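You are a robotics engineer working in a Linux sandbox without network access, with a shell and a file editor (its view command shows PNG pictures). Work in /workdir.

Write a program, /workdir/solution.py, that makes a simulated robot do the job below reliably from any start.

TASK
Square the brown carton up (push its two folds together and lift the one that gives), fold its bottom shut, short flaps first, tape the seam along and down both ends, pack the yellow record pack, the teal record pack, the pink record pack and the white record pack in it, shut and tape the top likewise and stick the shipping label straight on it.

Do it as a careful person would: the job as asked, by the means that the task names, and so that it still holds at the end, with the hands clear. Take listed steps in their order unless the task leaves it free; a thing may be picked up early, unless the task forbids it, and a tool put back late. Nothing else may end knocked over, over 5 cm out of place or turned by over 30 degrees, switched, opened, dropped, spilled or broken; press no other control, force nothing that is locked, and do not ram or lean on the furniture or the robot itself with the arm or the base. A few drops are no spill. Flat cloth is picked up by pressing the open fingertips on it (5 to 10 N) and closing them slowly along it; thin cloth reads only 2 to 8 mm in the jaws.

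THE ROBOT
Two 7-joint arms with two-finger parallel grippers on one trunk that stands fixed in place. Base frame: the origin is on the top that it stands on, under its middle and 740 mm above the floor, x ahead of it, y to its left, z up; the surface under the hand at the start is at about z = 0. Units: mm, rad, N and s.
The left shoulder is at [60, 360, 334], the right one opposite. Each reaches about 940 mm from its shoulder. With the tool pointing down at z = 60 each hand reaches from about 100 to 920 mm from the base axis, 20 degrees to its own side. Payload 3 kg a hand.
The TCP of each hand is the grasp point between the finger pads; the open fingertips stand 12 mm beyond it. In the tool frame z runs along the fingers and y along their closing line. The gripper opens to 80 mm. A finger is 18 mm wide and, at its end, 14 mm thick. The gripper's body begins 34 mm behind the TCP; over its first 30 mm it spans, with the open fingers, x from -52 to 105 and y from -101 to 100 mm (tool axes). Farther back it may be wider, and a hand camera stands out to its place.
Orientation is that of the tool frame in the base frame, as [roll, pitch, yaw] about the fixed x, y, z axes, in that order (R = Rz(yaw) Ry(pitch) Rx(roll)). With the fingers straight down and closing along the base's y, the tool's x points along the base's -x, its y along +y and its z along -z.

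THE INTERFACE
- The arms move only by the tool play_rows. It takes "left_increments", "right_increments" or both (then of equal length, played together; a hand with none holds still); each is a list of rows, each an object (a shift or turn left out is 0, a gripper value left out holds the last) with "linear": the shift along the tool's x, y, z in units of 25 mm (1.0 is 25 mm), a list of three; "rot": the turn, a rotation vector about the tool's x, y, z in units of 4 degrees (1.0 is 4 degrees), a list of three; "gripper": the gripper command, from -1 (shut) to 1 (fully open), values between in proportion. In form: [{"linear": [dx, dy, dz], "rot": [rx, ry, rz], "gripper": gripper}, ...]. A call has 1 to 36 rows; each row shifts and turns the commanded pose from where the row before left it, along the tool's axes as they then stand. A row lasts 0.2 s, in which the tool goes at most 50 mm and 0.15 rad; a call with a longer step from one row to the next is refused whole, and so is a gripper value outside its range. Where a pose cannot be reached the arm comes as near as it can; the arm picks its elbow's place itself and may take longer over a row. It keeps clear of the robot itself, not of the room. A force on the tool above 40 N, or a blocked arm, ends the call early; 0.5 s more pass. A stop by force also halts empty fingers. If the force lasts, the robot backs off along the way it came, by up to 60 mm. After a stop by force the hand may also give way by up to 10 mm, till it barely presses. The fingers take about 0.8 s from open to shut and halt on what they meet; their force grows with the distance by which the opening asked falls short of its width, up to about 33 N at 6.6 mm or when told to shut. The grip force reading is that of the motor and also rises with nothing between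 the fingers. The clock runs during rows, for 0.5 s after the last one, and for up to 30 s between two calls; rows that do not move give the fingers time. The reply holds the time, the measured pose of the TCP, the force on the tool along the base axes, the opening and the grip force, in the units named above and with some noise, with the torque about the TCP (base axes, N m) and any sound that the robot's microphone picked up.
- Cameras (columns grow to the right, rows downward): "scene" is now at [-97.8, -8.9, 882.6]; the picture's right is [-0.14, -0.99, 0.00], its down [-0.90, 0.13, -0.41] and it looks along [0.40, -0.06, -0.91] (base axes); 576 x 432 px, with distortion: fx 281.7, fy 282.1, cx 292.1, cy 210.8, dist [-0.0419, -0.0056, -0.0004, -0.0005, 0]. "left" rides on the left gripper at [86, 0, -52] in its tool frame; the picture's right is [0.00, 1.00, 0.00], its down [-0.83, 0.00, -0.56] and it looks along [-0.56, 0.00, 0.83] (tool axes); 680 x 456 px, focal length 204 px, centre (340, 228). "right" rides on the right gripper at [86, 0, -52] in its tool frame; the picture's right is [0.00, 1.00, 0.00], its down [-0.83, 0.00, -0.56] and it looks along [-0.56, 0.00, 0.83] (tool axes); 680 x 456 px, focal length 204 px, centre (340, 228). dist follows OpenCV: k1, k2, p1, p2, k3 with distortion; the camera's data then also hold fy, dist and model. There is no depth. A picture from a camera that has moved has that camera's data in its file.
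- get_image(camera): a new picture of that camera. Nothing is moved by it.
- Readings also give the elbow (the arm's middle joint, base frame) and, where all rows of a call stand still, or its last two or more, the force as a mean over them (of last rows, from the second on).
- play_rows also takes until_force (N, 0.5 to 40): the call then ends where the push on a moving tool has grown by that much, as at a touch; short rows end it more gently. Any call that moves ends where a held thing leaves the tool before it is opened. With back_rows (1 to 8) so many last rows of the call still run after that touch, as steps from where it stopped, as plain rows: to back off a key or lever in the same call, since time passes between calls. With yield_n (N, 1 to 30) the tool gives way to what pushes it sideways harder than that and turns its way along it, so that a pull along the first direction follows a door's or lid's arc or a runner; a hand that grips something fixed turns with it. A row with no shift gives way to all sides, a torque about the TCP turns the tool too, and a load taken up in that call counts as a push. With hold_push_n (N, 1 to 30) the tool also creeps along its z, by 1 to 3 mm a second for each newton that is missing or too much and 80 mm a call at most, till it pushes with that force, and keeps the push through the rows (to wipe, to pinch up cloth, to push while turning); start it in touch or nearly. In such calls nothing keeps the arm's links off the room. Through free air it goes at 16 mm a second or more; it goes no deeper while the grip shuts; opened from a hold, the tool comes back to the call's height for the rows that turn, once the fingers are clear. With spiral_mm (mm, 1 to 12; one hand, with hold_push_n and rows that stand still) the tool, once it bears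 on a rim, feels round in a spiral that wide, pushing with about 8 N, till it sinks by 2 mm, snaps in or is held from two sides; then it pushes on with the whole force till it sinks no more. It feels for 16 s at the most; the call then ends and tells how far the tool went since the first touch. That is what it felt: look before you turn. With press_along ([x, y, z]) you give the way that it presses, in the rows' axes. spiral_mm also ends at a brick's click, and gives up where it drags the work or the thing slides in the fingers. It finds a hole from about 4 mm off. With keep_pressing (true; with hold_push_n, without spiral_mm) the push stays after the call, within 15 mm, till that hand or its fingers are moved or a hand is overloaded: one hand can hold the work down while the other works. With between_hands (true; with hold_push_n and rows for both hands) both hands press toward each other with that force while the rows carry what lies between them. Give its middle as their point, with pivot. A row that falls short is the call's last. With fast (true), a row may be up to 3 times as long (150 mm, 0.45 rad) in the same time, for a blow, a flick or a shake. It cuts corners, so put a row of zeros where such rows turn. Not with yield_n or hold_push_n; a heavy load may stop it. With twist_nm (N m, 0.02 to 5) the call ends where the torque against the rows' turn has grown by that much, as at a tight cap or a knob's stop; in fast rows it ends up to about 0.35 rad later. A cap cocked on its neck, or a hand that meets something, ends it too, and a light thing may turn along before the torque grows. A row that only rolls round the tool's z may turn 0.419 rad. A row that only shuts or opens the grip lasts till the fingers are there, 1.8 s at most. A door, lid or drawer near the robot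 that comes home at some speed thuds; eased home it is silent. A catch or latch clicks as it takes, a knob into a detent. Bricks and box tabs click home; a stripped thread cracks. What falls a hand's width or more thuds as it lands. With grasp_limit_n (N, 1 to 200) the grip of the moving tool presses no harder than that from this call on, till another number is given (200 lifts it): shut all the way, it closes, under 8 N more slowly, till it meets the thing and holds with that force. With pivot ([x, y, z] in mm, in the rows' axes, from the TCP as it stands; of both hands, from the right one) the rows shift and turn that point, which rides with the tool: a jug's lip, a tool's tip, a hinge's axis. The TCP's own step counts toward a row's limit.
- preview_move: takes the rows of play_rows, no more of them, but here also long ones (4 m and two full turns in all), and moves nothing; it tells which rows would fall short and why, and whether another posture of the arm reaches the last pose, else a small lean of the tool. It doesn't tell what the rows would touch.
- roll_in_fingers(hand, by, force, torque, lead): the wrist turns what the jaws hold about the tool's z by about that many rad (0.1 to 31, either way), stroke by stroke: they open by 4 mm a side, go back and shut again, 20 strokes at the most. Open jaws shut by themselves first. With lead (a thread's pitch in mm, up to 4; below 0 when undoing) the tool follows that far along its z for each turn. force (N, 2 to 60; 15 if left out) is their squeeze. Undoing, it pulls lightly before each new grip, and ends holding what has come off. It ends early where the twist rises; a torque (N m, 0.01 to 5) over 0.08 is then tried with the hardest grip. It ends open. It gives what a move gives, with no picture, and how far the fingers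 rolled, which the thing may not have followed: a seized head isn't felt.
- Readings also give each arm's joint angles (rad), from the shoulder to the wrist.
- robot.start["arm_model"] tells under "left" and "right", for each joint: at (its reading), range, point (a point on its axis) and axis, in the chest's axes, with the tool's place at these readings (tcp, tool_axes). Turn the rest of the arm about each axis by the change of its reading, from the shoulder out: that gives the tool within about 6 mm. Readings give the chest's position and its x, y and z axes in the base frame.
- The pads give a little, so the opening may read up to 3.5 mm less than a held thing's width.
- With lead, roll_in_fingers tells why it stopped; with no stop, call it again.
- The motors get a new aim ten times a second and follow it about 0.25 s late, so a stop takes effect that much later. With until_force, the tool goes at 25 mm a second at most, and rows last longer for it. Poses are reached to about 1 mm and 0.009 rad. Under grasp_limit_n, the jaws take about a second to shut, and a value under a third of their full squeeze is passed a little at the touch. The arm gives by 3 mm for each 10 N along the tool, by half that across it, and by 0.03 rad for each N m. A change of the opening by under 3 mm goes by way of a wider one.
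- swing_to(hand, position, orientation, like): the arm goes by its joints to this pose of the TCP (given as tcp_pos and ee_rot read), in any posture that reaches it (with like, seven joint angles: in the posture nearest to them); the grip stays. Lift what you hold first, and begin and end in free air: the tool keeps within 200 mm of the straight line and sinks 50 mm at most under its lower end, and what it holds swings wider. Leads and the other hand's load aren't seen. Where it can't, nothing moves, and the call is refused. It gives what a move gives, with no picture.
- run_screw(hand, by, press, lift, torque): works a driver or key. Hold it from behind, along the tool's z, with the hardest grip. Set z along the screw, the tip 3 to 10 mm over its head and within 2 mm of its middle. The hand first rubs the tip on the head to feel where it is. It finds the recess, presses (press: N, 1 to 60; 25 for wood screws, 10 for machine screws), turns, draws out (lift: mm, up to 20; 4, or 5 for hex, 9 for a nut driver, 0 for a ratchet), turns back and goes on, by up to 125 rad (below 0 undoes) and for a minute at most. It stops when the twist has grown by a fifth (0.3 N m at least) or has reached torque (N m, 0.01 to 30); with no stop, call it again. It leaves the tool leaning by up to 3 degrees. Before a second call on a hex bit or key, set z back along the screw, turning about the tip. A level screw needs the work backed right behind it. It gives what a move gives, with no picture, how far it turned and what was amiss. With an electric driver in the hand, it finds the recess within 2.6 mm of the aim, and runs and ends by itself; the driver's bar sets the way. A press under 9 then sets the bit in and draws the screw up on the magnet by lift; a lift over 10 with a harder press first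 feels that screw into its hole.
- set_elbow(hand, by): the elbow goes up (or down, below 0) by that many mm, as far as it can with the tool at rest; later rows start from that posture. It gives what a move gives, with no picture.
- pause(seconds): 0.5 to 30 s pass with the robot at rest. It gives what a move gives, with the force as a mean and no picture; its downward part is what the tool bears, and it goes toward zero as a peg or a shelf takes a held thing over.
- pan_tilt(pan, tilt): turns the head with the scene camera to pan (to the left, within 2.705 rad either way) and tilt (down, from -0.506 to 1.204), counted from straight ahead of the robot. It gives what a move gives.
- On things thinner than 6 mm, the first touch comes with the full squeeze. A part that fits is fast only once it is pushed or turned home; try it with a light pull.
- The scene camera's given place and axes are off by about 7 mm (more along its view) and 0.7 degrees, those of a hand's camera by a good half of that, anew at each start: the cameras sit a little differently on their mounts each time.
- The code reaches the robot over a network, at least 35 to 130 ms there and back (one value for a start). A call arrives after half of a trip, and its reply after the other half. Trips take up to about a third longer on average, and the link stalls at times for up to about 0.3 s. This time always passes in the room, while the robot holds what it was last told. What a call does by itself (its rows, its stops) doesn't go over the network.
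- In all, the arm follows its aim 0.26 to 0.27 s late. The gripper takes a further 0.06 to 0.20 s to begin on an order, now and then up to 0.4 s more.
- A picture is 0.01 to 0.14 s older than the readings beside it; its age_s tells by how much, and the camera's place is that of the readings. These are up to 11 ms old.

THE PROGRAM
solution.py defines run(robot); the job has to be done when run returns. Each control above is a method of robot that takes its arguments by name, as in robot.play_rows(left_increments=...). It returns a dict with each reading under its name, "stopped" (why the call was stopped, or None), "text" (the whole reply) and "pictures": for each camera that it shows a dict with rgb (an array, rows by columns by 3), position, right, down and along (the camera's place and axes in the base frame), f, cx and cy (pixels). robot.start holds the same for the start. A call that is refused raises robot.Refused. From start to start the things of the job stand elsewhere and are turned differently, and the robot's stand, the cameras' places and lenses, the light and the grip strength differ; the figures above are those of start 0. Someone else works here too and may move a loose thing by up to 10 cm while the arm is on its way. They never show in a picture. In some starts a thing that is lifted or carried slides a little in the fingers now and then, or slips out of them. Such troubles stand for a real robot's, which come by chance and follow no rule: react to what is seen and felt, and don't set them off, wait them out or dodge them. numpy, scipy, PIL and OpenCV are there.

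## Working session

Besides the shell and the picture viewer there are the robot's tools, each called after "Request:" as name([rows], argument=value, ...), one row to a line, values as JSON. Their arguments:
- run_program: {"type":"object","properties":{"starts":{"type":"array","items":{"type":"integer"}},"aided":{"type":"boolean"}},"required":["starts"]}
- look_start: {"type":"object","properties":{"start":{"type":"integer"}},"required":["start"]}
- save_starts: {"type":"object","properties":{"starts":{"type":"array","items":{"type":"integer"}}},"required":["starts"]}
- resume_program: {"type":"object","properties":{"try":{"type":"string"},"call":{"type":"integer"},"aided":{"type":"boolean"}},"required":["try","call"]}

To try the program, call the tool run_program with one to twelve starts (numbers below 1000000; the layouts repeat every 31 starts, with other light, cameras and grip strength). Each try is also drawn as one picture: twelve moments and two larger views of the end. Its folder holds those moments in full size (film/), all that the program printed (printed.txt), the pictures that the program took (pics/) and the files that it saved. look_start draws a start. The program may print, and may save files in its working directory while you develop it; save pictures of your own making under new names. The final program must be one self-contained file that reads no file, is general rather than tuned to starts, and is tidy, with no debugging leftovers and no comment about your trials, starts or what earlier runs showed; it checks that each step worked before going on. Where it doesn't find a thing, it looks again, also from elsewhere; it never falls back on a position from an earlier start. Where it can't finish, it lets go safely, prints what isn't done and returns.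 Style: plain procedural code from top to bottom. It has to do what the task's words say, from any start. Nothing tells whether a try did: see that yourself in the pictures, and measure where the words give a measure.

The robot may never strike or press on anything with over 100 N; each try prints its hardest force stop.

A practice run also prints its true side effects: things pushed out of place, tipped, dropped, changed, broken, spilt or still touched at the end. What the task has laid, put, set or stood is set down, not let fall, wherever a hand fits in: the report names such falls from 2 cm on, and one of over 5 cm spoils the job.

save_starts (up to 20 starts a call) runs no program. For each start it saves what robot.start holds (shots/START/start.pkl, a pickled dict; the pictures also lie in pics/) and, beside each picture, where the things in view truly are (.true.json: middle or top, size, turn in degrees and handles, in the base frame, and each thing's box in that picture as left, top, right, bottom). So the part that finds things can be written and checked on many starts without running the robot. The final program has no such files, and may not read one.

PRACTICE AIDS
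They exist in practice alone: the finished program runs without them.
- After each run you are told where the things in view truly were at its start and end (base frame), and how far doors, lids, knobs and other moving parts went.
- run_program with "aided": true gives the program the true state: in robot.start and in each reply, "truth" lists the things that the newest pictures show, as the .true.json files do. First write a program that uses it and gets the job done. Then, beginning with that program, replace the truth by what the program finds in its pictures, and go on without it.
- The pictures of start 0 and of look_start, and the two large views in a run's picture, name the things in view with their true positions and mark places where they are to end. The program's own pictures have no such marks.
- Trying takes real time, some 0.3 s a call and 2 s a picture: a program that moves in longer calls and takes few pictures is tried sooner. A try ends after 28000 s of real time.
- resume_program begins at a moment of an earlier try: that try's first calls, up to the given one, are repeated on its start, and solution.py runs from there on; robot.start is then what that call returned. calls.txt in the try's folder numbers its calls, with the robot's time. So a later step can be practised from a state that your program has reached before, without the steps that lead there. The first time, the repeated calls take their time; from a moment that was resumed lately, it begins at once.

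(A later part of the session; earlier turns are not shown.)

```bash
cd /workdir; cat src/d_job.py | sed -n 420,885p
```

```text
def on_carton(alongs, beyonds, ups):
    """A grid of points, counted from the middle of the rim."""
    rim, u = STATE['rim']
    return rim + np.stack(np.meshgrid(alongs, beyonds, ups), -1).reshape(-1, 3) @ frame(Z, u).T


def top_up(rim):
    return bool(rim[2] < 250)


def shutting(rim, u):
    """The moves that shut the four upper flaps, creasing each of them, and leave the left hand on them."""
    first, last = (-70, 94) if top_up(rim) else (0, 98)
    fold = sorted({*range(first, 81, 10), 84, 86, 88, 90, *(range(12, 30, 1) if top_up(rim) else ())})
    return dict(
        ready=both([at_short_flaps(rim, u, 0, 60), at_short_flaps(rim, u, 0, 8)]),
        fold_short=both([at_short_flaps(rim, u, a) for a in (*range(0, 81, 10), *range(86, last + 1, 2))]),
        leave=both([at_short_flaps(rim, u, a) for a in (85, 70, 55)] + [at_short_flaps(rim, u, 20, 45, 92)]),
        over={L: [on_short_flaps(rim - 100 * u, u, 125), on_short_flaps(rim, u, 125), on_short_flaps(rim, u, 60)],
              R: [at_far_flap(rim + 70 * u, u, 0, -30, 50), at_far_flap(rim + 60 * u, u, first, 20),
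                  at_far_flap(rim, u, first, 20)]},
        hold={L: [on_short_flaps(rim, u, up) for up in (4, 2, 0, -2)]},
        fold_far={R: [at_far_flap(rim, u, a) for a in fold + [92]]},
        spring={R: [at_far_flap(rim, u, a) for a in (70, 50, 30, 20)]},
        out={L: [on_short_flaps(rim, u, 125), at_near_flap(rim, u, first, 15, 40 - first)],
             R: [behind_wall(rim, u, 15, 60), behind_wall(rim, u, 15)]},
        brace={L: [at_near_flap(rim, u, first, 12)], R: [behind_wall(rim, u)]},
        fold_near={L: [at_near_flap(rim, u, a) for a in fold[:-1] + [89]]},
        rise={L: [at_near_flap(rim, u, a) for a in (70, 50, 30)] + [at_near_flap(rim, u, 20, 0, 40)],
              R: [behind_wall(rim, u)] * 3 + [behind_wall(rim, u, 15)]},
        change={L: [astride(rim, u, 20, 10, 50)], R: [behind_wall(rim, u, 15, 60)]},
        again={R: [at_far_flap(rim + 8 * u, u, a) for a in (15, 30, 50, 70, 82, 85, 88, 90, 92)]},
        press={L: [astride(rim, u, a) for a in (15, 30, 50, 70, 82, 85, 88, 90)] + [astride(rim, u, 90, -2)]},
        away={R: [at_far_flap(rim + 8 * u, u, 90, 4), at_far_flap(rim + 40 * u, u, 90, 20),
                  at_far_flap(rim + 80 * u + 30 * np.cross(Z, u), u, 90, 70)]})


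def flaps_after():
    """The angles at which the flaps stand after each of the moves that bend them."""
    wide, creased = (-69, 25) if top_up(STATE['rim'][0]) else (0, 47)
    return dict(fold_short=(51, wide, wide), fold_far=(86, wide, creased), fold_near=(87, creased, creased),
                again=(90, creased, 90), press=(90, 90, 90))


def shut():
    """Folds the upper flaps shut, the short ones first.  The left hand stays on them."""
    names = list(shutting(*STATE['rim']))
    if STATE['flaps'][1] > 0:
        names = names[names.index('change'):]
    elif STATE['flaps'][2] > 0:
        names = names[names.index('out'):]
    for _ in range(3):
        rim, u = STATE['rim']
        later = {L: [astride(rim, u, 90, 12), beside_seam(rim, u, 12), beside_seam(rim, u, 0)]}
        splayed = carton(38, 358) if top_up(rim) else []
        hop_both(script([*map(shutting(rim, u).get, names), later]), carton(92) + splayed)
        if see_upright(look(L, R, SCENE)):
            break
    grips = {'over': {L: 80}, names[0]: {L: 80, R: 0}, 'ready': {L: 0, R: 0}}
    for name in names:
        if name in ('over', 'brace', 'again', 'press'):
            see_upright(look(L, R, SCENE))
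        play(shutting(*STATE['rim'])[name], grips.get(name), retries=2, rest=12 if name.startswith('fold') else 2,
             stride=25 if name in ('ready', 'leave', 'over', 'out', 'rise', 'change', 'away') else 8)
        STATE['flaps'] = max(STATE['flaps'], flaps_after().get(name, ()))
    if abs(bear_down(L, 9)[2]) > 6:
        raise Trouble('the flaps do not lie flat')


def in_long_flaps(rim, u, angle, off=0, up=0):
    """Hand poses with the shut fingertips on the inside of the long flaps, these being bent outward by angle."""
    return {hand: touching(*on_flap(rim + 91.5 * out - 20 * u + up * Z, -out, angle, 74 - angle / 10, off),
                           leaning(out, max(6 - angle / 10, -3), out))
            for hand, out in ((L, np.cross(u, Z)), (R, np.cross(Z, u)))}


def splay():
    """Bends the long top flaps outward, so that a hand can set the packs right down in the carton."""
    def ways(stages):
        return both([in_long_flaps(*STATE['rim'], *stage) for stage in stages])

    outward = [(angle,) for angle in (*range(0, 121, 10), 124, 127, 130)]
    for _ in range(3):
        hop_both(ways([(0, 10, 60), (0, 10)] + outward), carton(92))
        if see_upright(look(L, R, SCENE)):
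            break
    play(ways([(0, 10, 60)]), {L: 0, R: 0}, rest=4)
    play(ways([(0, 10)]), stride=10)
    play(ways(outward), stride=7, rest=8, retries=1)
    STATE['flaps'] = 0, -69, -69
    play(ways([(angle,) for angle in range(120, 69, -10)]), stride=8)
    play({hand: [moved(AIM[hand], 90 * Z)] for hand in (L, R)})
    travel(L, ASIDE[L], carton(92, 350))


# ---------------------------------------------------------------- packing

PACK_GRIP = vec(-6, 0, 85), rot(Y, -5) @ frame(-Z, X)
SLOTS = ((71, 8), (36, 6.5), (-71, -8), (-17.5, 0))  # how far beyond the middle each pack stands, and its lean


def into_slot(slot, lean, grip=PACK_GRIP):
    """The way down into the carton; the pack leans so that a finger fits between it and the wall."""
    rim, u = STATE['rim']
    axes = rot(u, lean) @ frame(Z, u)
    centre = vec(*rim[:2], 8 + 16 * abs(sin(lean))) - 4 * u + 92 * axes[:, 2]
    return [holding(centre + (slot - inward * np.sign(lean)) * np.cross(Z, u) + up * Z, axes, grip)
            for up, inward in ((315, 12), (30, 12), (13, 0))]


def stow(name, slot, lean):
    """Stands a pack in the carton."""
    def plan(centre, axes):
        spin = wrapped(azimuth(STATE['rim'][1]) - azimuth(axes[:, 0]) - 75) + 75
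        stages = [(centre + up * Z, 0) for up in (100, 0, 245)]
        stages += [(vec(min(430, corner()[0]), -450, 357), spin / 3), (vec(380, -200, 407), spin * 2 / 3)]
        return [holding(p, rot(Z, angle) @ axes, PACK_GRIP) for p, angle in stages] + into_slot(slot, lean)

    go(R, *take_pack(name, plan, carton(92, 350))[:3])
    see_upright(look(SCENE))
    go(R, into_slot(slot, lean)[0])
    go(R, *into_slot(slot, lean, see_held(name, PACK_GRIP)), stride=18)
    if not feel({R: -21 * Z}, 4):
        raise Trouble('the %s pack does not meet the bottom of the carton' % name)
    let_go(PLACES[name], 39)
    del THINGS[name], PLACES[name]
    shift(R, 22 * (Z - AIM[R][1][:, 2]), stride=8, retries=1)
    shift(R, 110 * Z)


def check_pack(name, slot):
    views = look(R, SCENE)
    see_upright(views)
    top = on_carton(range(-80, 81, 10), slot + np.arange(-30, 31, 5), [-18])
    if max(share_of(name, [view], top) for view in views) < 0.15:
        raise Unseen('the %s pack does not show in the carton' % name)


# ---------------------------------------------------------------- taping
# The gun's x runs along its handle toward the roller, and its z along the roll's axis.

GUN_GRIP = vec(-42, -17, 7), frame(vec(sin(33), 0, -cos(33)), X)  # the tool's pose in the gun's frame
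ROLLER = vec(141, -51, 0)
GUN_BALLS = np.array([(*(vec(*centre) - GUN_GRIP[0]) @ GUN_GRIP[1], radius) for *centre, radius in
                      [(138, -48, 15, 20), (138, -48, -15, 20), (105, -30, 0, 32)]
                      + [(x, -17, 0, 20) for x in (-90, -140)]
                      + [(36 + 26 * cos(a), 9 + 26 * sin(a), 0, 33) for a in range(0, 360, 60)]])


def over_gun(place, up, grip=GUN_GRIP):
    """The hand's pose over the gun; it leans and keeps away from the arm's own base where the gun lies close to it."""
    p, axes = holding(*place, grip)
    close = np.clip((235 - length((p - SHOULDER[R])[:2])) / 40, 0, 1)
    outward = rot(place[1][:, 0], 22 * close)
    return p + outward @ (up * Z - 0.6 * close * max(up - 30, 0) * place[1][:, 1]), outward @ axes


def take_gun():
    for _ in range(5):
        hop(R, *([over_gun(PLACES['gun'], up) for up in (top, 30, 0, 30, 100)] for top in (70, 55)), work=carton(2))
        go(R, grip=50)
        if not stayed('gun', R):
            continue
        place = PLACES['gun']
        STATE.setdefault('gun place', place)
        go(R, over_gun(place, 35))
        settle(R)
        go(R, over_gun(place, 0), stride=12, retries=1)
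        if grasp('gun', 15, 30, GUN_BALLS):
            go(R, over_gun(place, 30), over_gun(place, 100), stride=25)
            return
        go(R, over_gun(place, 70), grip=50)
    raise Trouble('the tape gun cannot be gripped')


def gun_grip():
    return see_held('gun', (STATE['held'][1][0] * (X + Z) + GUN_GRIP[0] * Y, GUN_GRIP[1]))


def lay_gun(origin, axes):
    """Lays the tape gun down at this place, unless it lies there already."""
    if R not in LOAD:
        if steps((origin, axes), PLACES['gun'], 40, 0.3) == 1:
            return
        take_gun()
    place = origin - Y * np.clip(235 - length((over_gun((origin, axes), 0)[0] - SHOULDER[R])[:2]), 0, 35), axes
    hop(R, [over_gun(place, up) for up in (90, 30, 0, 30, 70)], work=carton(60))
    go(R, over_gun(place, 25, gun_grip()), stride=15)
    if not feel({R: -35 * Z}, 2.5, 1):
        raise Trouble('the tape gun does not meet the table')
    let_go(place, 50)
    go(R, over_gun(place, 30), over_gun(place, 75), stride=20)
    see('gun', look(R))


def put_gun_back():
    lay_gun(*STATE['gun place'])


def put_gun_aside():
    """Lays the gun in the table's corner, because the hand needs its place to get at the label."""
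    lay_gun(STATE['table'] + vec(-180, 75, 29), np.eye(3))


def on_seam(grip, along, up, lean, beyond=0, roll=0):
    """The hand's pose with the roller's axis at this place over the seam, the gun leaning ahead by lean."""
    rim, u = STATE['rim']
    far = np.cross(Z, u)
    axes = rot(u, roll) @ frame(far, -Z * cos(lean) - u * sin(lean))
    return holding(rim + along * u + beyond * far + (up + 2) * Z - axes @ ROLLER, axes, grip)


def tape():
    """Rolls tape up the left end, along the seam and down the right end, while the left hand holds the flaps."""
    def way(*stages):
        return [on_seam(grip, *stage) for stage in stages]

    see_upright(look(L, R, SCENE))
    take_gun()
    grip = GUN_GRIP
    lead = way((230, 53, 10, 135, 21), (-60, 53, 10, 135, 21), (-122, 38, 7, 40), (-142, 5, 5), (-140, -60, 2))
    begun = lead + way((-118, -60, 2), (-118, 10, 2), (-88, 10, 0))
    whole = begun + way((70, 10, 51), (121, 10, 51), (121, -62, 51), (121, -62, 41), (170, 0, 45))
    traced = trace(R, postures(R, lead[0]), whole)
    costs = strain(R, traced, alone=True) + strain(R, trace(R, traced[0], begun))
    take_best([(cost, {R: q}, None) for cost, q in zip(costs, traced[0])], carton(2))
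    go(R, *lead[1:], stride=30, rest=2)
    weight = -force(R)[2]
    grip = gun_grip()
    HEARD.clear()
    go(R, *way((-128, -60, 2)), stride=8)
    go(R, *way((-110, -60, 2)), stride=2, rest=2)
    go(R, *way((-110, -3, 2), (-110, 5, 2), (-107, 10, 2), (-97, 10, 2), (-88, 9, 0)), stride=4, rest=2, retries=1)
    if 'rip' not in HEARD:
        raise Trouble('the tape does not come off the roll')
    rim, u = STATE['rim']
    go(L, astride(rim, u, 90, 12), beside_seam(rim, u, 12), stride=10)
    go(L, beside_seam(rim, u, -2), stride=2, rest=2, retries=1)
    bear_down(L, 10)
    go(R, *way((-20, 8, 22)), stride=10, rest=2, retries=1)
    lower = bear_down(R, 5, weight)
    go(R, *[moved(pose, lower) for pose in way((70, 7, 51), (105, 7, 51))], stride=10, retries=1)
    go(R, *way((113, 7, 51), (122, 5, 51), (126, -2, 51), (124, -10, 51), (116, -12, 51), (116, -62, 51)), stride=4)
    for along, lean in [(116, lean) for lean in range(47, 38, -2)] + [(113, lean) for lean in range(40, 51, 2)]:
        go(R, *way((along, -62, lean)), stride=2, rest=2)
        if 'snap' in HEARD:
            break
    else:
        raise Trouble('the tape is not cut')
    go(R, *way((135, -60, 45), (170, 0, 45)), stride=15)
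    go(L, beside_seam(rim, u, 20), beside_seam(rim - 60 * u, u, 70))
    travel(L, ASIDE[L], carton(2))


def taped():
    views = look(R, SCENE)
    see_upright(views)
    return share_of('orange', views[1:], on_carton(range(-100, 101, 10), (-5, 5), [2])) > 0.7


def seal():
    if min(STATE['flaps']) < 90 or not taped():
        shut()
        tape()
        if not taped():
            raise Trouble('the tape does not cover the seam')


# ---------------------------------------------------------------- labelling
# A label's place is its middle and the direction from there to the end by which it is taken.

def at_label(middle, free, back, up, slope=38):
    """The right hand's pose at the label's corner, the fingers pointing across the label and down by slope."""
    out = np.cross(Z, free)
    return middle + 47 * free + (33 + back) * out + (up - 3) * Z, frame(-out * cos(slope) - Z * sin(slope), -free)


def on_label(middle, free, along, across, up=0):
    """The left hand's pose with the edge of its shut fingertips at this place on the label."""
    out = np.cross(Z, free)
    side = rot(Z, -35) @ -out
    return touching(middle + along * free + across * out - 8 * side + up * Z, Z, leaning(side, 26, side))


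def take_label():
    """Pinches the corner that sticks out of the feeder, and lifts the label off."""
    def way():
        middle, axes = PLACES['feeder']
        return [at_label(middle, axes[:, 0], *stage) for stage in ((50, 110), (30, 12), (0, 0), (0, 20), (0, 110))]

    face = np.array([(x, y, 0) for x in range(-50, 11, 5) for y in range(-30, 31, 5)])
    for _ in range(4):
        hop(R, way(), work=carton(2))
        if not stayed('feeder', R, SCENE):
            continue
        go(R, way()[1], grip=46, stride=30)
        if not see('feeder', look(R)):
            shift(R, 100 * Z)
            continue
        go(R, way()[1])
        settle(R)
        go(R, way()[2], stride=10, rest=1)
        go(R, way()[3], grip=0, stride=5, rest=2, retries=1)
        go(R, way()[4], stride=10, retries=1)
        middle, axes = PLACES['feeder']
        if share_of('slate', look(R), middle + face @ axes.T) > 0.5:
            LOAD[R] = np.array([(x, 0, 35, 40) for x in (20, 80)])
            return
    raise Trouble('the label does not come off the feeder')


def label_place():
    rim, u = STATE['rim']
    return rim + 47 * np.cross(Z, u) + 2 * Z, u


def laying(off=0, askew=0):
    """The right hand's ways to lay the label on the far flap and to leave it there.

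    They make up for a label that would lie so far off and askew.
    """
    (middle, free), back = label_place(), rot(Z, -askew)
    stages = dict(ready=[(0, -10, 110)], lay=[(0, -34, 64), (0, -17, 48), (0, -9, 27)], loose=[(0, -8, 32)],
                  peel=[(30, 12, 32), (50, 25, 45)], away=[(170, 40, 120)])
    return {name: [at_label(middle + along * free - back @ (off * (X + Y)), back @ free, out, up, 60)
                   for along, out, up in stages[name]] for name in stages}


def stroke(place, across, *alongs):
    """Sets the left fingertips down on the label, and draws them along it."""
    way = [on_label(*place, along, across) for along in alongs]
    go(L, moved(AIM[L], 9 * Z), moved(way[0], 9 * Z), moved(way[0], 5 * Z), stride=12, rest=1, retries=1)
    if not feel({L: -11 * Z}, 2, 0.6):
        raise Trouble('the label is not under the hand')
    for pose in way:
        slide(L, pose, 5, 7)


def lay_label():
    """Lays the label on the carton; the left hand pins it there while the right one comes off its glue."""
    def pinning():
        return [on_label(*label_place(), *stage) for stage in ((-78, -40, 50), (-20, -27, 25), (-20, -27, 0))]

    ways = laying()
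    hop_both(script([{L: pinning()[:1], R: ways['ready']}, {R: ways['lay']}, {L: pinning()},
                     {R: ways['peel'] + ways['away']}]), carton(2))
    see_upright(look(L, R, SCENE))
    ways = laying()
    play({L: pinning()[:1], R: ways['ready']}, {L: 0}, stride=25, rest=2)
    go(R, *ways['lay'], stride=6, rest=2)
    seen, askew = see_label(look(L, R, SCENE), *label_place(), held=True)
    if abs(askew) > 3 or length(seen - label_place()[0]) > 7:
        ways = laying(seen - label_place()[0], askew)
        go(R, *ways['lay'], stride=6, rest=2)
    go(L, pinning()[1], stride=12)
    stroke(label_place(), -27, -20, -46)
    stroke(label_place(), -18, -25)
    LOAD.clear()
    go(R, *ways['loose'], grip=14, stride=6, rest=2, retries=1)
    go(R, *ways['peel'], stride=6, rest=2, retries=1)
    go(R, *ways['away'], stride=25, retries=1)
    shift(L, 90 * Z)
    travel(R, ASIDE[R], carton(2))


def label_seen():
    """Where the label lies on the carton; it has to lie straight."""
    views = look(L, SCENE)
    see_upright(views)
    middle, askew = see_label(views, *label_place(), held=False)
    if abs(askew) > 8:
        print('The label lies askew by %.0f degrees.' % askew)
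    return middle, rot(Z, askew) @ label_place()[1]


def wipe_label():
    """Wipes the whole label down."""
    hop(L, [on_label(*label_place(), *stage) for stage in ((-25, -18, 90), (-46, -27), (46, 27))], work=carton(2))
    go(L, grip=0)
    place = label_seen()
    for across in (-27, -9, 9, 27):
        stroke(place, across, 46, -46)
    go(L, moved(AIM[L], 20 * Z), on_label(*place, -25, -18, 90))
    label_seen()
    travel(L, ASIDE[L], carton(2))


# ---------------------------------------------------------------- the job

def retreat():
    """Draws the hands back, and sets down what the right one holds."""
    if 'held' in STATE and width(R) < 10:
        del STATE['held'], LOAD[R]
    for hand in (R, L):
        with suppress(Trouble):
            if hand == R and 'held' in STATE and STATE['held'][0] in PACKS:
                shift(R, max((500 if 'rim' in STATE else 390) - AIM[R][0][2], 1) * Z, stride=15, retries=1)
            elif AIM[hand][0][2] < 420:
                shift(hand, 40 * Z - 40 * AIM[hand][1][:, 2], stride=10, retries=1)
    with suppress(Trouble):
        travel(L, ASIDE[L], carton(92, 350))
    if 'held' in STATE and STATE['held'][0] == 'gun':
        put_gun_back()
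    elif 'held' in STATE:
        name, grip = STATE['held']
        centre, axes = PLACES[name]
        way = [holding(centre + up * Z, axes, grip) for up in (245, 30)]
        hop(R, way, work=carton(92, 350))
        go(R, way[1])
        stand_pack(name, centre, PACK_GRIP if 'rim' in STATE else PARK_GRIP)
    for hand in (R, L):
        travel(hand, ASIDE[hand], carton(92, 350))


def look_again():
    """Finds anew what a mishap may have moved."""
    with suppress(Trouble):
        if 'rim' in STATE:
            see_upright(look(SCENE), flaps_after().values())
        elif 'lying' in STATE:
            see_lying(look(SCENE))
    for name in BOUNDS:
        if name in PLACES and name not in THINGS:
            search(name)


def job():
    """(what, step, arguments) for each step, in their order."""
    todo = [('finding the things', survey, ())]
    todo += [('standing the %s pack aside' % name, park, (name,)) for name in reversed(PACKS)]
    todo += [('squaring the carton up', square, ()),
             ('standing it up', stand_up, ()),
             ('shutting and taping the bottom', seal, ()),
             ('laying the tape gun down', put_gun_back, ()),
             ('turning the carton over', turn_over, ()),
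             ('opening the top', splay, ())]
    for name, (slot, lean) in zip(PACKS, SLOTS):
        todo += [('packing the %s pack' % name, stow, (name, slot, lean)), ('checking it', check_pack, (name, slot))]
    return todo + [('shutting and taping the top', seal, ()),
                   ('laying the tape gun aside', put_gun_aside, ()),
                   ('taking the label', take_label, ()),
                   ('laying it on the carton', lay_label, ()),
                   ('wiping it down', wipe_label, ()),
                   ('putting the tape gun back', put_gun_back, ())]


def run(robot):
    STATE.update(robot=robot, readings=robot.start)
    AIM.update({hand: measured(hand) for hand in (L, R)})
    todo, failures = job(), 0
    while todo and failures < 3:
        what, step, arguments = todo[0]
        try:
            if failures:
                look_again()
            step(*arguments)
            todo, failures = todo[1:], 0
        except (Trouble, robot.Refused) as trouble:
            print('Trouble in %s: %s' % (what, trouble))
            failures += 1
            with suppress(Trouble, robot.Refused):
                retreat()
    if todo:
        print('Not done:', '; '.join(what for what, _, _ in todo))
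```

```bash
cd /workdir; cat src/a_base.py
```

```text
"""Squares the carton up, tapes its bottom, packs the four record packs, tapes its top and labels it.

Lengths are in mm and angles in degrees, but joint angles in rad.  A pose is a pair (position, axes),
and a way is a list of poses.
"""
import re
from contextlib import suppress
from functools import lru_cache

import cv2
import numpy as np
from scipy.linalg import block_diag
from scipy.spatial.transform import Rotation

L, R, SCENE = 'left', 'right', 'scene'
X, Y, Z = np.eye(3)
PACKS = ('yellow', 'teal', 'pink', 'white')

STATE = {}   # the robot, its newest readings and what has been measured
AIM = {}     # hand -> its commanded pose
LOAD = {}    # hand -> balls (x, y, z, radius in the tool frame) round what it carries
PLACES = {}  # name -> the pose in which a loose thing was last seen or left
THINGS = {}  # name -> box round a thing that the arms have to keep clear of
HEARD = []   # sounds that the microphone has picked up


class Trouble(Exception):
    """A step did not work."""


class Unseen(Trouble):
    """A thing does not show in the pictures."""


class Slipped(Trouble):
    """What a hand held has left it."""


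# ---------------------------------------------------------------- geometry

def vec(*numbers):
    return np.array(numbers, float)


def unit(v):
    return v / np.linalg.norm(v, axis=-1, keepdims=True)


def length(v):
    return np.linalg.norm(v, axis=-1)


def sin(angle):
    return np.sin(np.radians(angle))


def cos(angle):
    return np.cos(np.radians(angle))


def rot(axis, angle):
    return Rotation.from_rotvec(np.multiply.outer(np.radians(angle), axis)).as_matrix()


def azimuth(v):
    return np.degrees(np.arctan2(v[1], v[0]))


def wrapped(angle, period=360):
    return (angle + period / 2) % period - period / 2


def frame(z, x):
    """Axes with this z, and with x as near to the given one as it can be."""
    z = unit(z)
    x = unit(x - z * (x @ z))
    return np.column_stack([x, np.cross(z, x), z])


def leaning(out, lean, camera):
    """Tool axes with the fingers down, the wrist leant toward out and the hand camera on the given side."""
    return frame(-Z * cos(lean) - out * sin(lean), camera)


def touching(point, normal, axes, opening=0):
    """The pose in which the fingertips, centred on the point, just touch the plane through it."""
    depth = 9 * abs(normal @ axes[:, 0]) + (opening / 2 + 14) * abs(normal @ axes[:, 1])
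    return point - 12 * axes[:, 2] + depth * normal, axes


def viewing(eye, target, up):
    """The pose that puts the hand camera at eye, looking at the target."""
    view = frame(target - eye, up)
    axes = view @ rot(Y, 34.3)
    return eye - axes @ vec(86, 0, -52), axes


def box(centre, size, axes=np.eye(3)):
    return dict(centre=vec(*centre), half=vec(*size) / 2, axes=axes)


def gap(centres, radii, block):
    """Distances from balls to a box."""
    d = np.abs((centres - block['centre']) @ block['axes']) - block['half']
    return length(np.maximum(d, 0)) + np.minimum(d.max(-1), 0) - radii


def apart(centres, radii, centres2, radii2):
    """The least distance between two sets of balls."""
    return (length(centres[..., :, None, :] - centres2[..., None, :, :]) - radii[:, None] - radii2).min((-1, -2))


def between(a, b, count):
    """So many poses, evenly spaced after a and ending with b."""
    turn = Rotation.from_matrix(a[1].T @ b[1]).as_rotvec()
    shares = np.arange(1, count + 1)[:, None] / count
    return list(zip(a[0] + shares * (b[0] - a[0]), a[1] @ Rotation.from_rotvec(shares * turn).as_matrix()))


def steps(a, b, stride, turn):
    """How many steps of at most stride mm and turn rad lead from pose a to pose b."""
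    need = max(length(b[0] - a[0]) / stride, Rotation.from_matrix(a[1].T @ b[1]).magnitude() / turn)
    return max(1, int(np.ceil(need - 1e-6)))


def in_step(ways, stride=24, turn=0.11):
    """The hands' ways cut into short steps that they take together."""
    fine = {hand: way[:1] for hand, way in ways.items()}
    for poses in list(zip(*ways.values()))[1:]:
        count = max(steps(fine[hand][-1], pose, stride, turn) for hand, pose in zip(ways, poses))
        for hand, pose in zip(ways, poses):
            fine[hand] += between(fine[hand][-1], pose, count)
    return fine


def both(poses):
    """A way for each hand, from a list of {hand: pose}."""
    return {hand: [pose[hand] for pose in poses] for hand in (L, R)}


def script(moves):
    """One way for each hand from a row of moves; a hand that a move leaves out holds still."""
    ways = {L: [], R: []}
    for move in moves:
        count = len(next(iter(move.values())))
        for hand in ways:
            ways[hand] += move.get(hand, ways[hand][-1:] * count)
    return ways


# ---------------------------------------------------------------- readings and straight moves

def other(hand):
    return L if hand == R else R


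def measured(hand):
    now = STATE['readings']
    return vec(*now[hand + '_tcp_pos']), Rotation.from_euler('xyz', now[hand + '_ee_rot']).as_matrix()


def force(hand):
    now = STATE['readings']
    return vec(*now.get(hand + '_mean force', now[hand + '_ft_force']))


def width(hand):
    return STATE['readings'][hand + '_width']


def joints(hand):
    return vec(*STATE['readings'][hand + '_joint angles'])


def command(name, **arguments):
    """Calls a control that moves the robot, and tells why it was stopped ('' if it was not)."""
    reply = STATE['readings'] = getattr(STATE['robot'], name)(**arguments)
    HEARD.extend(re.findall(r'\w+', reply.get('heard') or ''))
    stopped = reply['stopped'] or ''
    if stopped:
        AIM.update({hand: measured(hand) for hand in (L, R)})
    if 'left the tool' in stopped:
        STATE.pop('held', None)
        LOAD.clear()
        raise Slipped('it slipped out of the fingers')
    return stopped


def rows(way, opening):
    result = []
    for (p, axes), (p2, axes2) in zip(way, way[1:]):
        turn = np.degrees(Rotation.from_matrix(axes.T @ axes2).as_rotvec())
        result.append({'linear': ((p2 - p) @ axes / 25).tolist(), 'rot': (turn / 4).tolist()})
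        if opening is not None:
            result[-1]['gripper'] = opening / 40 - 1
    return result


def play(ways, grips=None, stride=45, turn=0.14, rest=0, retries=0, **options):
    """Moves the hands together along their ways, and then holds still for rest rows.

    After a stop by force it creeps on past that place, so many times.
    """
    ways = in_step({hand: [AIM[hand]] + way + way[-1:] * rest for hand, way in ways.items()}, stride, turn)
    count = len(next(iter(ways.values())))
    for first in range(0, count - 1, 36):
        before = dict(AIM)
        part = {hand: way[first:first + 37] for hand, way in ways.items()}
        increments = {hand + '_increments': rows(way, (grips or {}).get(hand)) for hand, way in part.items()}
        stopped = command('play_rows', **increments, **options)
        if stopped and retries:
            row = re.search(r'row (\d+)', stopped)
            onward = min(first + (int(row[1]) - 1 if row else 36), count - 1)
            remaining = {hand: ways.get(hand, [before[hand]] * count)[onward:] for hand in (L, R)}
            play({hand: way[:3] for hand, way in remaining.items()}, grips, 1.5, turn, 0, retries - 1)
            return play({hand: way[3:] or way[-1:] for hand, way in remaining.items()},
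                        grips, stride, turn, rest, retries - 1)
        if stopped:
            raise Trouble(stopped)
        for hand, way in part.items():
            AIM[hand] = (measured(hand)[0], way[-1][1]) if 'hold_push_n' in options else way[-1]
        for hand, way in part.items():
            if any(key.startswith(hand + ' hand out of reach') for key in STATE['readings']):
                AIM[hand] = measured(hand)
                if steps(AIM[hand], way[-1], 12, 0.08) > 1:
                    raise Trouble('a pose is out of reach')


def go(hand, *poses, grip=None, **options):
    play({hand: list(poses) or [AIM[hand]]}, {hand: grip}, **options)


def moved(pose, shift):
    return pose[0] + shift, pose[1]


def shift(hand, by, **options):
    go(hand, moved(AIM[hand], by), **options)


def feel(shifts, newtons, stride=1.5):
    """Shifts the hands slowly until they meet something, and tells whether they did."""
    start = dict(AIM)
    ways = in_step({hand: [start[hand], moved(start[hand], by)] for hand, by in shifts.items()}, stride)
    stopped = command('play_rows', until_force=newtons,
                      **{hand + '_increments': rows(way, None) for hand, way in ways.items()})
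    for hand, by in shifts.items():
        if not stopped:
            AIM[hand] = ways[hand][-1]
        elif "row's line" in stopped:
            AIM[hand] = moved(start[hand], unit(by) * ((measured(hand)[0] - start[hand][0]) @ unit(by)))
    return bool(stopped)


def bear_down(hand, newtons, weight=0):
    """Raises or lowers the hand till it presses down with that force, and tells by how much it did."""
    start = AIM[hand][0]
    for _ in range(6):
        excess = force(hand)[2] + weight - newtons
        if abs(excess) < 1.5:
            return AIM[hand][0] - start
        shift(hand, Z * np.clip(excess / 2.5, -2.5, 2.5), stride=1.3, rest=3, retries=1)
    raise Trouble('the carton is not where the hand should press on it')


def slide(hand, pose, newtons, stride):
    """Slides the fingertips, pressed down with that force, to the pose's place on what they touch."""
    for _ in range(4):
        height = AIM[hand][0][2] + (AIM[hand][1] - pose[1])[2] @ vec(9 * np.sign(-pose[1][2, 0]), 0, 12)
        try:
            return go(hand, (vec(*pose[0][:2], height), pose[1]), stride=stride, turn=0.05, rest=2,
                      hold_push_n=newtons, press_along=unit(-(AIM[hand][1] + pose[1])[2]).tolist())
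        except Trouble:
            continue
    raise Trouble('the fingertips do not slide on')


def settle(*hands):
    """Takes out what is left between the commanded poses and the measured ones."""
    ways = {hand: [AIM[hand]] for hand in hands}
    AIM.update({hand: measured(hand) for hand in hands})
    play(ways)
```

```bash
cd /workdir; cat src/b_arm.py
```

```text
# ---------------------------------------------------------------- the arms: postures and swings

LOWEST = vec(-2.862, -1.728, -2.862, 0.105, -2.862, -0.576, -3.648)
HIGHEST = vec(2.862, 1.728, 2.862, 3.037, 2.862, 3.124, 2.077)
EASY = vec(0, 0, 0, 2.3, 0, 1.2, -0.8)
ASIDE = {L: vec(-2.1, 0.25, 0.7, 1.9, -0.2, 1.1, -0.6), R: vec(0.15, -0.3, -1.6, 2.1, -0.3, 1.1, -0.6)}
SHOULDER = {L: vec(60, 360, 334), R: vec(60, -360, 334)}
SIGN = {L: -1, R: 1}
UPPER_ARM, FOREARM, WRIST = vec(82.5, 0, 316), vec(-82.5, 0, 384), vec(-88, 0, 207)
FIXED = [box((0, 0, 450), (50, 50, 900)), box((0, 0, 25), (110, 110, 50)), box((0, 0, 75), (190, 46, 30)),
         box((300, -150, -20), (900, 1600, 40))]  # the head's post, its foot, its bracket and the table


def ball_rows(*strings):
    """Balls (link, x, y, z, radius) from strings of them (link, first centre, last centre, radius, count)."""
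    return np.array([(link, *centre, radius) for link, first, last, radius, count in strings
                     for centre in np.linspace(first, last, count)])


BODY = ball_rows(
    (6, (0, 47, 3), (0, 56, -30), 9, 3), (6, (0, -47, 3), (0, -56, -30), 9, 3),
    (6, (0, -82, -54), (0, 82, -54), 21, 7), (6, (0, -80, -90), (0, 80, -90), 22, 5), (6, (0, 0, -85), 0, 32, 1),
    (6, (-36, 0, -65), 0, 21, 1), (6, (93, 0, -66), 0, 20, 1), (6, (60, 0, -87), 0, 8, 1),
    (6, (-45, 45, -138), 0, 24, 1), (6, (0, 0, -135), (0, 0, -255), 46, 4),
    (4, (0, -5, 0), (0, 75, 0), 50, 3), (4, (0, 85, -50), (0, 60, -160), 32, 3),
    (4, (0, 0, -200), (0, 0, -310), 56, 3), (3, (0, -55, 0), (0, 55, 0), 58, 3),
    (2, (0, 0, 250), (0, 0, 90), 58, 3), (0, (0, -65, 0), (0, 65, 0), 60, 3), (0, (0, 0, -100), (0, 0, -300), 62, 4))
AT_PALM, AT_WRIST, AT_FOREARM, AT_UPPER_ARM, AT_SHOULDER, AT_BASE = 6, 27, 30, 39, 42, 45  # where parts begin in BODY


def about_z(angle):
    c, s, o = np.cos(angle), np.sin(angle), np.zeros_like(angle)
    return np.stack([c, -s, o, s, c, o, o, o, o + 1], -1).reshape(np.shape(angle) + (3, 3))


def about_y(angle):
    c, s, o = np.cos(angle), np.sin(angle), np.zeros_like(angle)
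    return np.stack([c, o, s, o, o + 1, o, -s, o, c], -1).reshape(np.shape(angle) + (3, 3))


def links(hand, q):
    """Origins and axes of the seven links in the postures q; the last link is the tool."""
    axes = [np.eye(3)]
    for k in range(7):
        axes.append(axes[-1] @ (about_y(q[..., k]) if k % 2 else about_z(SIGN[hand] * q[..., k])))
    elbow = SHOULDER[hand] + axes[3] @ UPPER_ARM
    wrist = elbow + axes[4] @ FOREARM
    shoulder = np.broadcast_to(SHOULDER[hand], elbow.shape)
    origins = [shoulder, shoulder, shoulder, elbow, wrist, wrist, wrist + axes[6] @ WRIST]
    return np.stack(origins, -2), np.stack(axes[1:], -3)


def tool(hand, q):
    origins, axes = links(hand, q)
    return origins[..., 6, :], axes[..., 6, :, :]


def balls(hand, q, body=BODY):
    origins, axes = links(hand, q)
    k = body[:, 0].astype(int)
    return origins[..., k, :] + (axes[..., k, :, :] @ body[:, 1:4, None])[..., 0], body[:, 4]


def postures(hand, pose):
    """Postures, all somewhat different, that put the tool in this pose."""
    q7 = np.linspace(LOWEST[6], HIGHEST[6], 230)
    flange = pose[1] @ about_z(-SIGN[hand] * q7)
    back = np.einsum('nji,nj->ni', flange, SHOULDER[hand] - pose[0] + flange @ WRIST)
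    a, b = length(UPPER_ARM), length(FOREARM)
    found = []
    with np.errstate(invalid='ignore'):
        q4 = np.arccos((length(back) ** 2 - a * a - b * b) / (2 * a * b)) + np.arccos(UPPER_ARM @ FOREARM / (a * b))
        folded = -FOREARM - about_y(-q4) @ UPPER_ARM
        for wrist_side in (1, -1):
            q6 = wrist_side * np.arccos(folded[:, 2] / length(back[:, ::2])) - np.arctan2(back[:, 0], back[:, 2])
            q6 = wrapped(q6 - 1.3, 2 * np.pi) + 1.3
            turned = np.einsum('nij,nj->ni', about_y(q6), back)
            q5 = wrapped(np.arctan2(0, folded[:, 0]) - np.arctan2(turned[:, 1], turned[:, 0]), 2 * np.pi)
            upper = flange @ about_y(-q6) @ about_z(-q5) @ about_y(-q4)
            for side in (1, -1):
                q1 = np.arctan2(side * upper[:, 1, 2], side * upper[:, 0, 2])
                q2 = side * np.arccos(np.clip(upper[:, 2, 2], -1, 1))
                q3 = np.arctan2(side * upper[:, 2, 1], -side * upper[:, 2, 0])
                found.append(np.stack([SIGN[hand] * q1, q2, SIGN[hand] * q3, q4, SIGN[hand] * q5, q6, q7], 1))
    found = np.vstack(found)
    kept = np.empty((0, 7))
    for q in found[((found > LOWEST + 0.02) & (found < HIGHEST - 0.02)).all(1)]:
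        if (np.abs(kept - q).max(1) > 0.12).all():
            kept = np.vstack([kept, q])
    return kept


def trace(hand, starts, way):
    """The postures (step, start, joint) through which the arm follows the way, moving its joints the least."""
    result = [np.atleast_2d(starts)]
    for p, wanted in in_step({hand: way}, 25, 0.12)[hand][1:]:
        q = result[-1]
        for _ in range(3):
            origins, axes = links(hand, q)
            spins = np.where(np.arange(7)[:, None] % 2, axes[..., 1], SIGN[hand] * axes[..., 2])
            jacobian = np.concatenate([np.cross(spins, origins[:, 6:] - origins) / 1000, spins], -1)
            error = np.hstack([(p - origins[:, 6]) / 1000, np.cross(axes[:, 6], wanted, axis=-2).sum(-1) / 2])
            normal = jacobian.swapaxes(1, 2) @ jacobian + 1e-5 * np.eye(6)
            q = q + (jacobian @ np.linalg.solve(normal, error[..., None]))[..., 0]
        result.append(q)
    return np.array(result)


def room():
    return FIXED + list(THINGS.values())


def strain(hand, traced, work=(), alone=False):
    """For each start of a trace, how near it comes to joint limits and to things (1 is about touching).

    The hand and wrist may enter the boxes in work.  If alone, the other arm counts only with its base.
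    """
    slack = np.minimum(traced - LOWEST, HIGHEST - traced).min((0, 2)).clip(-1)
    slack[np.abs(np.diff(traced, axis=0, prepend=traced[:1])).max((0, 2)) > 0.5] = -1
    slack = (slack + np.abs(traced[0] - traced[0, :, None]).max(-1)).min(1)  # the arm may take a neighbour's course
    c, r = balls(hand, traced)
    c2, r2 = balls(other(hand), joints(other(hand)), BODY[AT_BASE if alone else AT_PALM:])

    def nearest(first, last, blocks):
        return [gap(c[..., first:last, :], r[first:last], block).min((0, 2)) for block in blocks]

    def from_mate(first, last):
        return [apart(c[..., first:last, :], r[first:last], c2, r2).min(0)]

    palm = np.min(nearest(AT_PALM, AT_WRIST, room()) + from_mate(AT_PALM, AT_WRIST), 0)
    arm = np.min(nearest(AT_WRIST, AT_BASE, room()) + from_mate(AT_WRIST, AT_BASE)
                 + nearest(AT_FOREARM + 3, AT_BASE, work), 0)
    own = apart(c[..., :AT_FOREARM, :], r[:AT_FOREARM], c[..., AT_UPPER_ARM:, :], r[AT_UPPER_ARM:]).min(0)
    inward = (SIGN[hand] * (links(hand, traced)[0][..., 3, 1] - SHOULDER[hand][1])).max(0)
    stretch = 0.55 - traced[..., 3].min(0).clip(0)
    return (np.exp(-palm / 3) + np.exp(-slack / 0.04) + np.exp(-arm / 12) + np.exp(-own / 12) + np.exp(stretch / 0.08)
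            + ((inward - 60).clip(0) / 400) ** 2 + 0.03 * length(traced[0] - EASY))


def ranked(hand, way, work=(), alone=False):
    """(strain, posture) for the postures in which the way can be begun, the best one first."""
    starts = postures(hand, way[0])
    if not len(starts):
        return [(np.inf, None)]
    costs = strain(hand, trace(hand, starts, way), work, alone) + 0.02 * length(starts - joints(hand))
    costs += 0.2 * (np.abs(starts[:, 1]) < 0.15)  # with the upper arm upright, a swing leaves its turn to chance
    return [(costs[k], starts[k]) for k in np.argsort(costs)]


def clearance(hand, q, blocks):
    """How much room the arm and its load have in the postures q."""
    load = np.insert(LOAD.get(hand, np.empty((0, 4))), 0, 6, axis=1)
    c, r = balls(hand, q, np.vstack([load, BODY]))
    near, far, end = (len(load) + k for k in (AT_FOREARM, AT_UPPER_ARM, AT_SHOULDER))
    gaps = [gap(c[..., :end, :], r[:end], block).min(-1) for block in blocks]
    gaps.append(apart(c[..., :end, :], r[:end], *balls(other(hand), joints(other(hand)))) - 30)
    gaps.append(apart(c[..., :near, :], r[:near], c[..., far:, :], r[far:]) - 15)
    return np.min(gaps + [100 * q[..., 3] - 40], 0)


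def route(hand, goal, blocks, seed):
    """Postures from the present one to the goal, with free straight moves of the joints between them."""
    start = joints(hand)
    ends = clearance(hand, np.array([start, goal]), blocks) - 3
    random = np.random.default_rng(seed)

    def reach(a, b):
        q = np.linspace(a, b, int(np.abs(b - a).max() / 0.07) + 2)
        need = np.minimum(ends[0] + 25 * length(q - start), ends[1] + 25 * length(q - goal)).clip(max=35)
        for k in range(0, len(q), 12):
            tight = clearance(hand, q[k:k + 12], blocks) < need[k:k + 12]
            if tight.any():
                return q[:k + np.argmax(tight)], False
        return q, True

    def shortened(path):
        short = [start]
        while len(path) > 1:
            path = path[next(k for k in range(len(path) - 1, 0, -1) if k == 1 or reach(path[0], path[k])[1]):]
            short.append(path[0])
        return short

    def grow(tree, q):
        branch = min(tree, key=lambda path: np.sum((path[-1] - q) ** 2))
        free, arrived = reach(branch[-1], q)
        tree += [branch + [k] for k in (free if arrived else free[:-2])[:0:-8][::-1]]
        return arrived

    if reach(start, goal)[1]:
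        return [start, goal]
    trees, found = [[[start]], [[goal]]], []
    for k in range(500):
        scatter = random.normal(0, min(0.3 + k / 60, 1.1), 7)
        grow(trees[k % 2], np.clip(start + (goal - start) * random.uniform() + scatter, LOWEST + 0.2, HIGHEST - 0.2))
        if grow(trees[1 - k % 2], trees[k % 2][-1][-1]):
            found.append(shortened(trees[0][-1] + trees[1][-1][-2::-1]))
            trees = [[[start]], [[goal]]]
        if found and k + 10 * len(found) > 50:
            break
    if not found:
        raise Trouble('there is no free way for the %s arm' % hand)
    path = min(found, key=lambda path: length(np.diff(path, axis=0)).sum())
    for share in (1, 0.5, 0.3):
        for k in range(1, len(path) - 1):
            for joint in np.eye(7):
                q = path[k] + share * joint * ((path[k - 1] + path[k + 1]) / 2 - path[k])
                if reach(q, path[k - 1])[1] and reach(q, path[k + 1])[1]:
                    path[k] = q
    return shortened(path)


def legs(hand, a, b):
    """The move from posture a to b, cut into swings in which the tool keeps near to a straight line."""
    p = tool(hand, np.linspace(a, b, 20))[0]
    if length(p - np.linspace(p[0], p[-1], 20)).max() < 160 and p[:, 2].min() > min(p[0, 2], p[-1, 2]) - 35:
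        return [b]
    return legs(hand, a, (a + b) / 2) + legs(hand, (a + b) / 2, b)


def swing(hand, q, blocks, halvings=2):
    """Swings the arm into a posture and tells whether it got there.  A refused swing is halved, or done by rows."""
    pose = tool(hand, q)
    try:
        stopped = command('swing_to', hand=hand, position=pose[0].tolist(), like=q.tolist(),
                          orientation=Rotation.from_matrix(pose[1]).as_euler('xyz').tolist())
    except STATE['robot'].Refused:
        way = list(zip(*tool(hand, np.linspace(joints(hand), q, 6))))
        traced = trace(hand, joints(hand), way)[:, 0]
        free = clearance(hand, traced, blocks)
        within = np.all((traced > LOWEST + 0.02) & (traced < HIGHEST - 0.02))
        if not (within and np.abs(traced[-1] - q).max() < 0.25 and free.min() > min(25, free[0] - 5, free[-1] - 5)):
            halves = (joints(hand) + q) / 2, q
            return halvings > 0 and all(swing(hand, half, blocks, halvings - 1) for half in halves)
        go(hand, *way[1:], stride=30, turn=0.1)
    else:
        if stopped:
            raise Trouble(stopped)
        AIM[hand] = pose if steps(pose, measured(hand), 6, 0.04) == 1 else measured(hand)
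    return np.abs(joints(hand) - q).max() < 0.3


def travel(hand, goal, work=()):
    """Takes the arm to a posture, round everything that is in the way."""
    blocks = room() + list(work)
    if np.abs(joints(hand) - goal).max() < 0.02:
        return
    for seed in range(3):
        path = route(hand, goal, blocks, seed)
        if all(swing(hand, q, blocks) for a, b in zip(path, path[1:]) for q in legs(hand, a, b)):
            return
    raise Trouble('the %s arm does not get into its posture' % hand)


def take_best(options, work):
    """Travels to the best of the options (strain, {hand: posture}, result) that can be reached; gives its result."""
    failed = []
    for cost, goals, result in sorted(options, key=lambda option: option[0]):
        if cost > 4 or len(failed) > 2:
            break
        if any(np.abs(goals[hand] - q).max() < 0.6 for hand, q in failed):
            continue
        try:
            for hand in sorted(goals, key=lambda hand: clearance(hand, goals[hand], []) < 10):
                travel(hand, goals[hand], work)
            return result
        except Slipped:
            raise
        except Trouble:
            failed.append((hand, goals[hand]))
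    raise Trouble('no posture of the arms reaches there')


def hop(hand, *ways, work=(), alone=False):
    """Takes the arm to the beginning of the way that it can follow best, and tells which one that is."""
    return take_best([(cost, {hand: q}, k) for k, way in enumerate(ways)
                      for cost, q in ranked(hand, way, work, alone)], work)


def hop_both(ways, work=()):
    """Takes both arms to the beginnings of their ways, in postures in which they keep clear of each other."""
    ways = in_step(ways)
    starts, costs, bodies = {}, {}, {}
    for hand in (L, R):
        good = ranked(hand, ways[hand], work, alone=True)
        if good[0][1] is None:
            raise Trouble('the %s arm does not reach there' % hand)
        good = good[:max(4, sum(cost < good[0][0] + 0.3 for cost, _ in good))]
        costs[hand], starts[hand] = zip(*good[::len(good) // 20 + 1])
        bodies[hand] = balls(hand, trace(hand, np.array(starts[hand]), ways[hand])[::2], BODY[AT_PALM:AT_SHOULDER])
    options = []
    for a, left in enumerate(starts[L]):
        gaps = apart(bodies[L][0][:, a, None], bodies[L][1], *bodies[R]).min(0)
        options += [(costs[L][a] + costs[R][b] + np.exp(-gaps[b] / 10), {L: left, R: right}, None)
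                    for b, right in enumerate(starts[R])]
    take_best(options, work)
```

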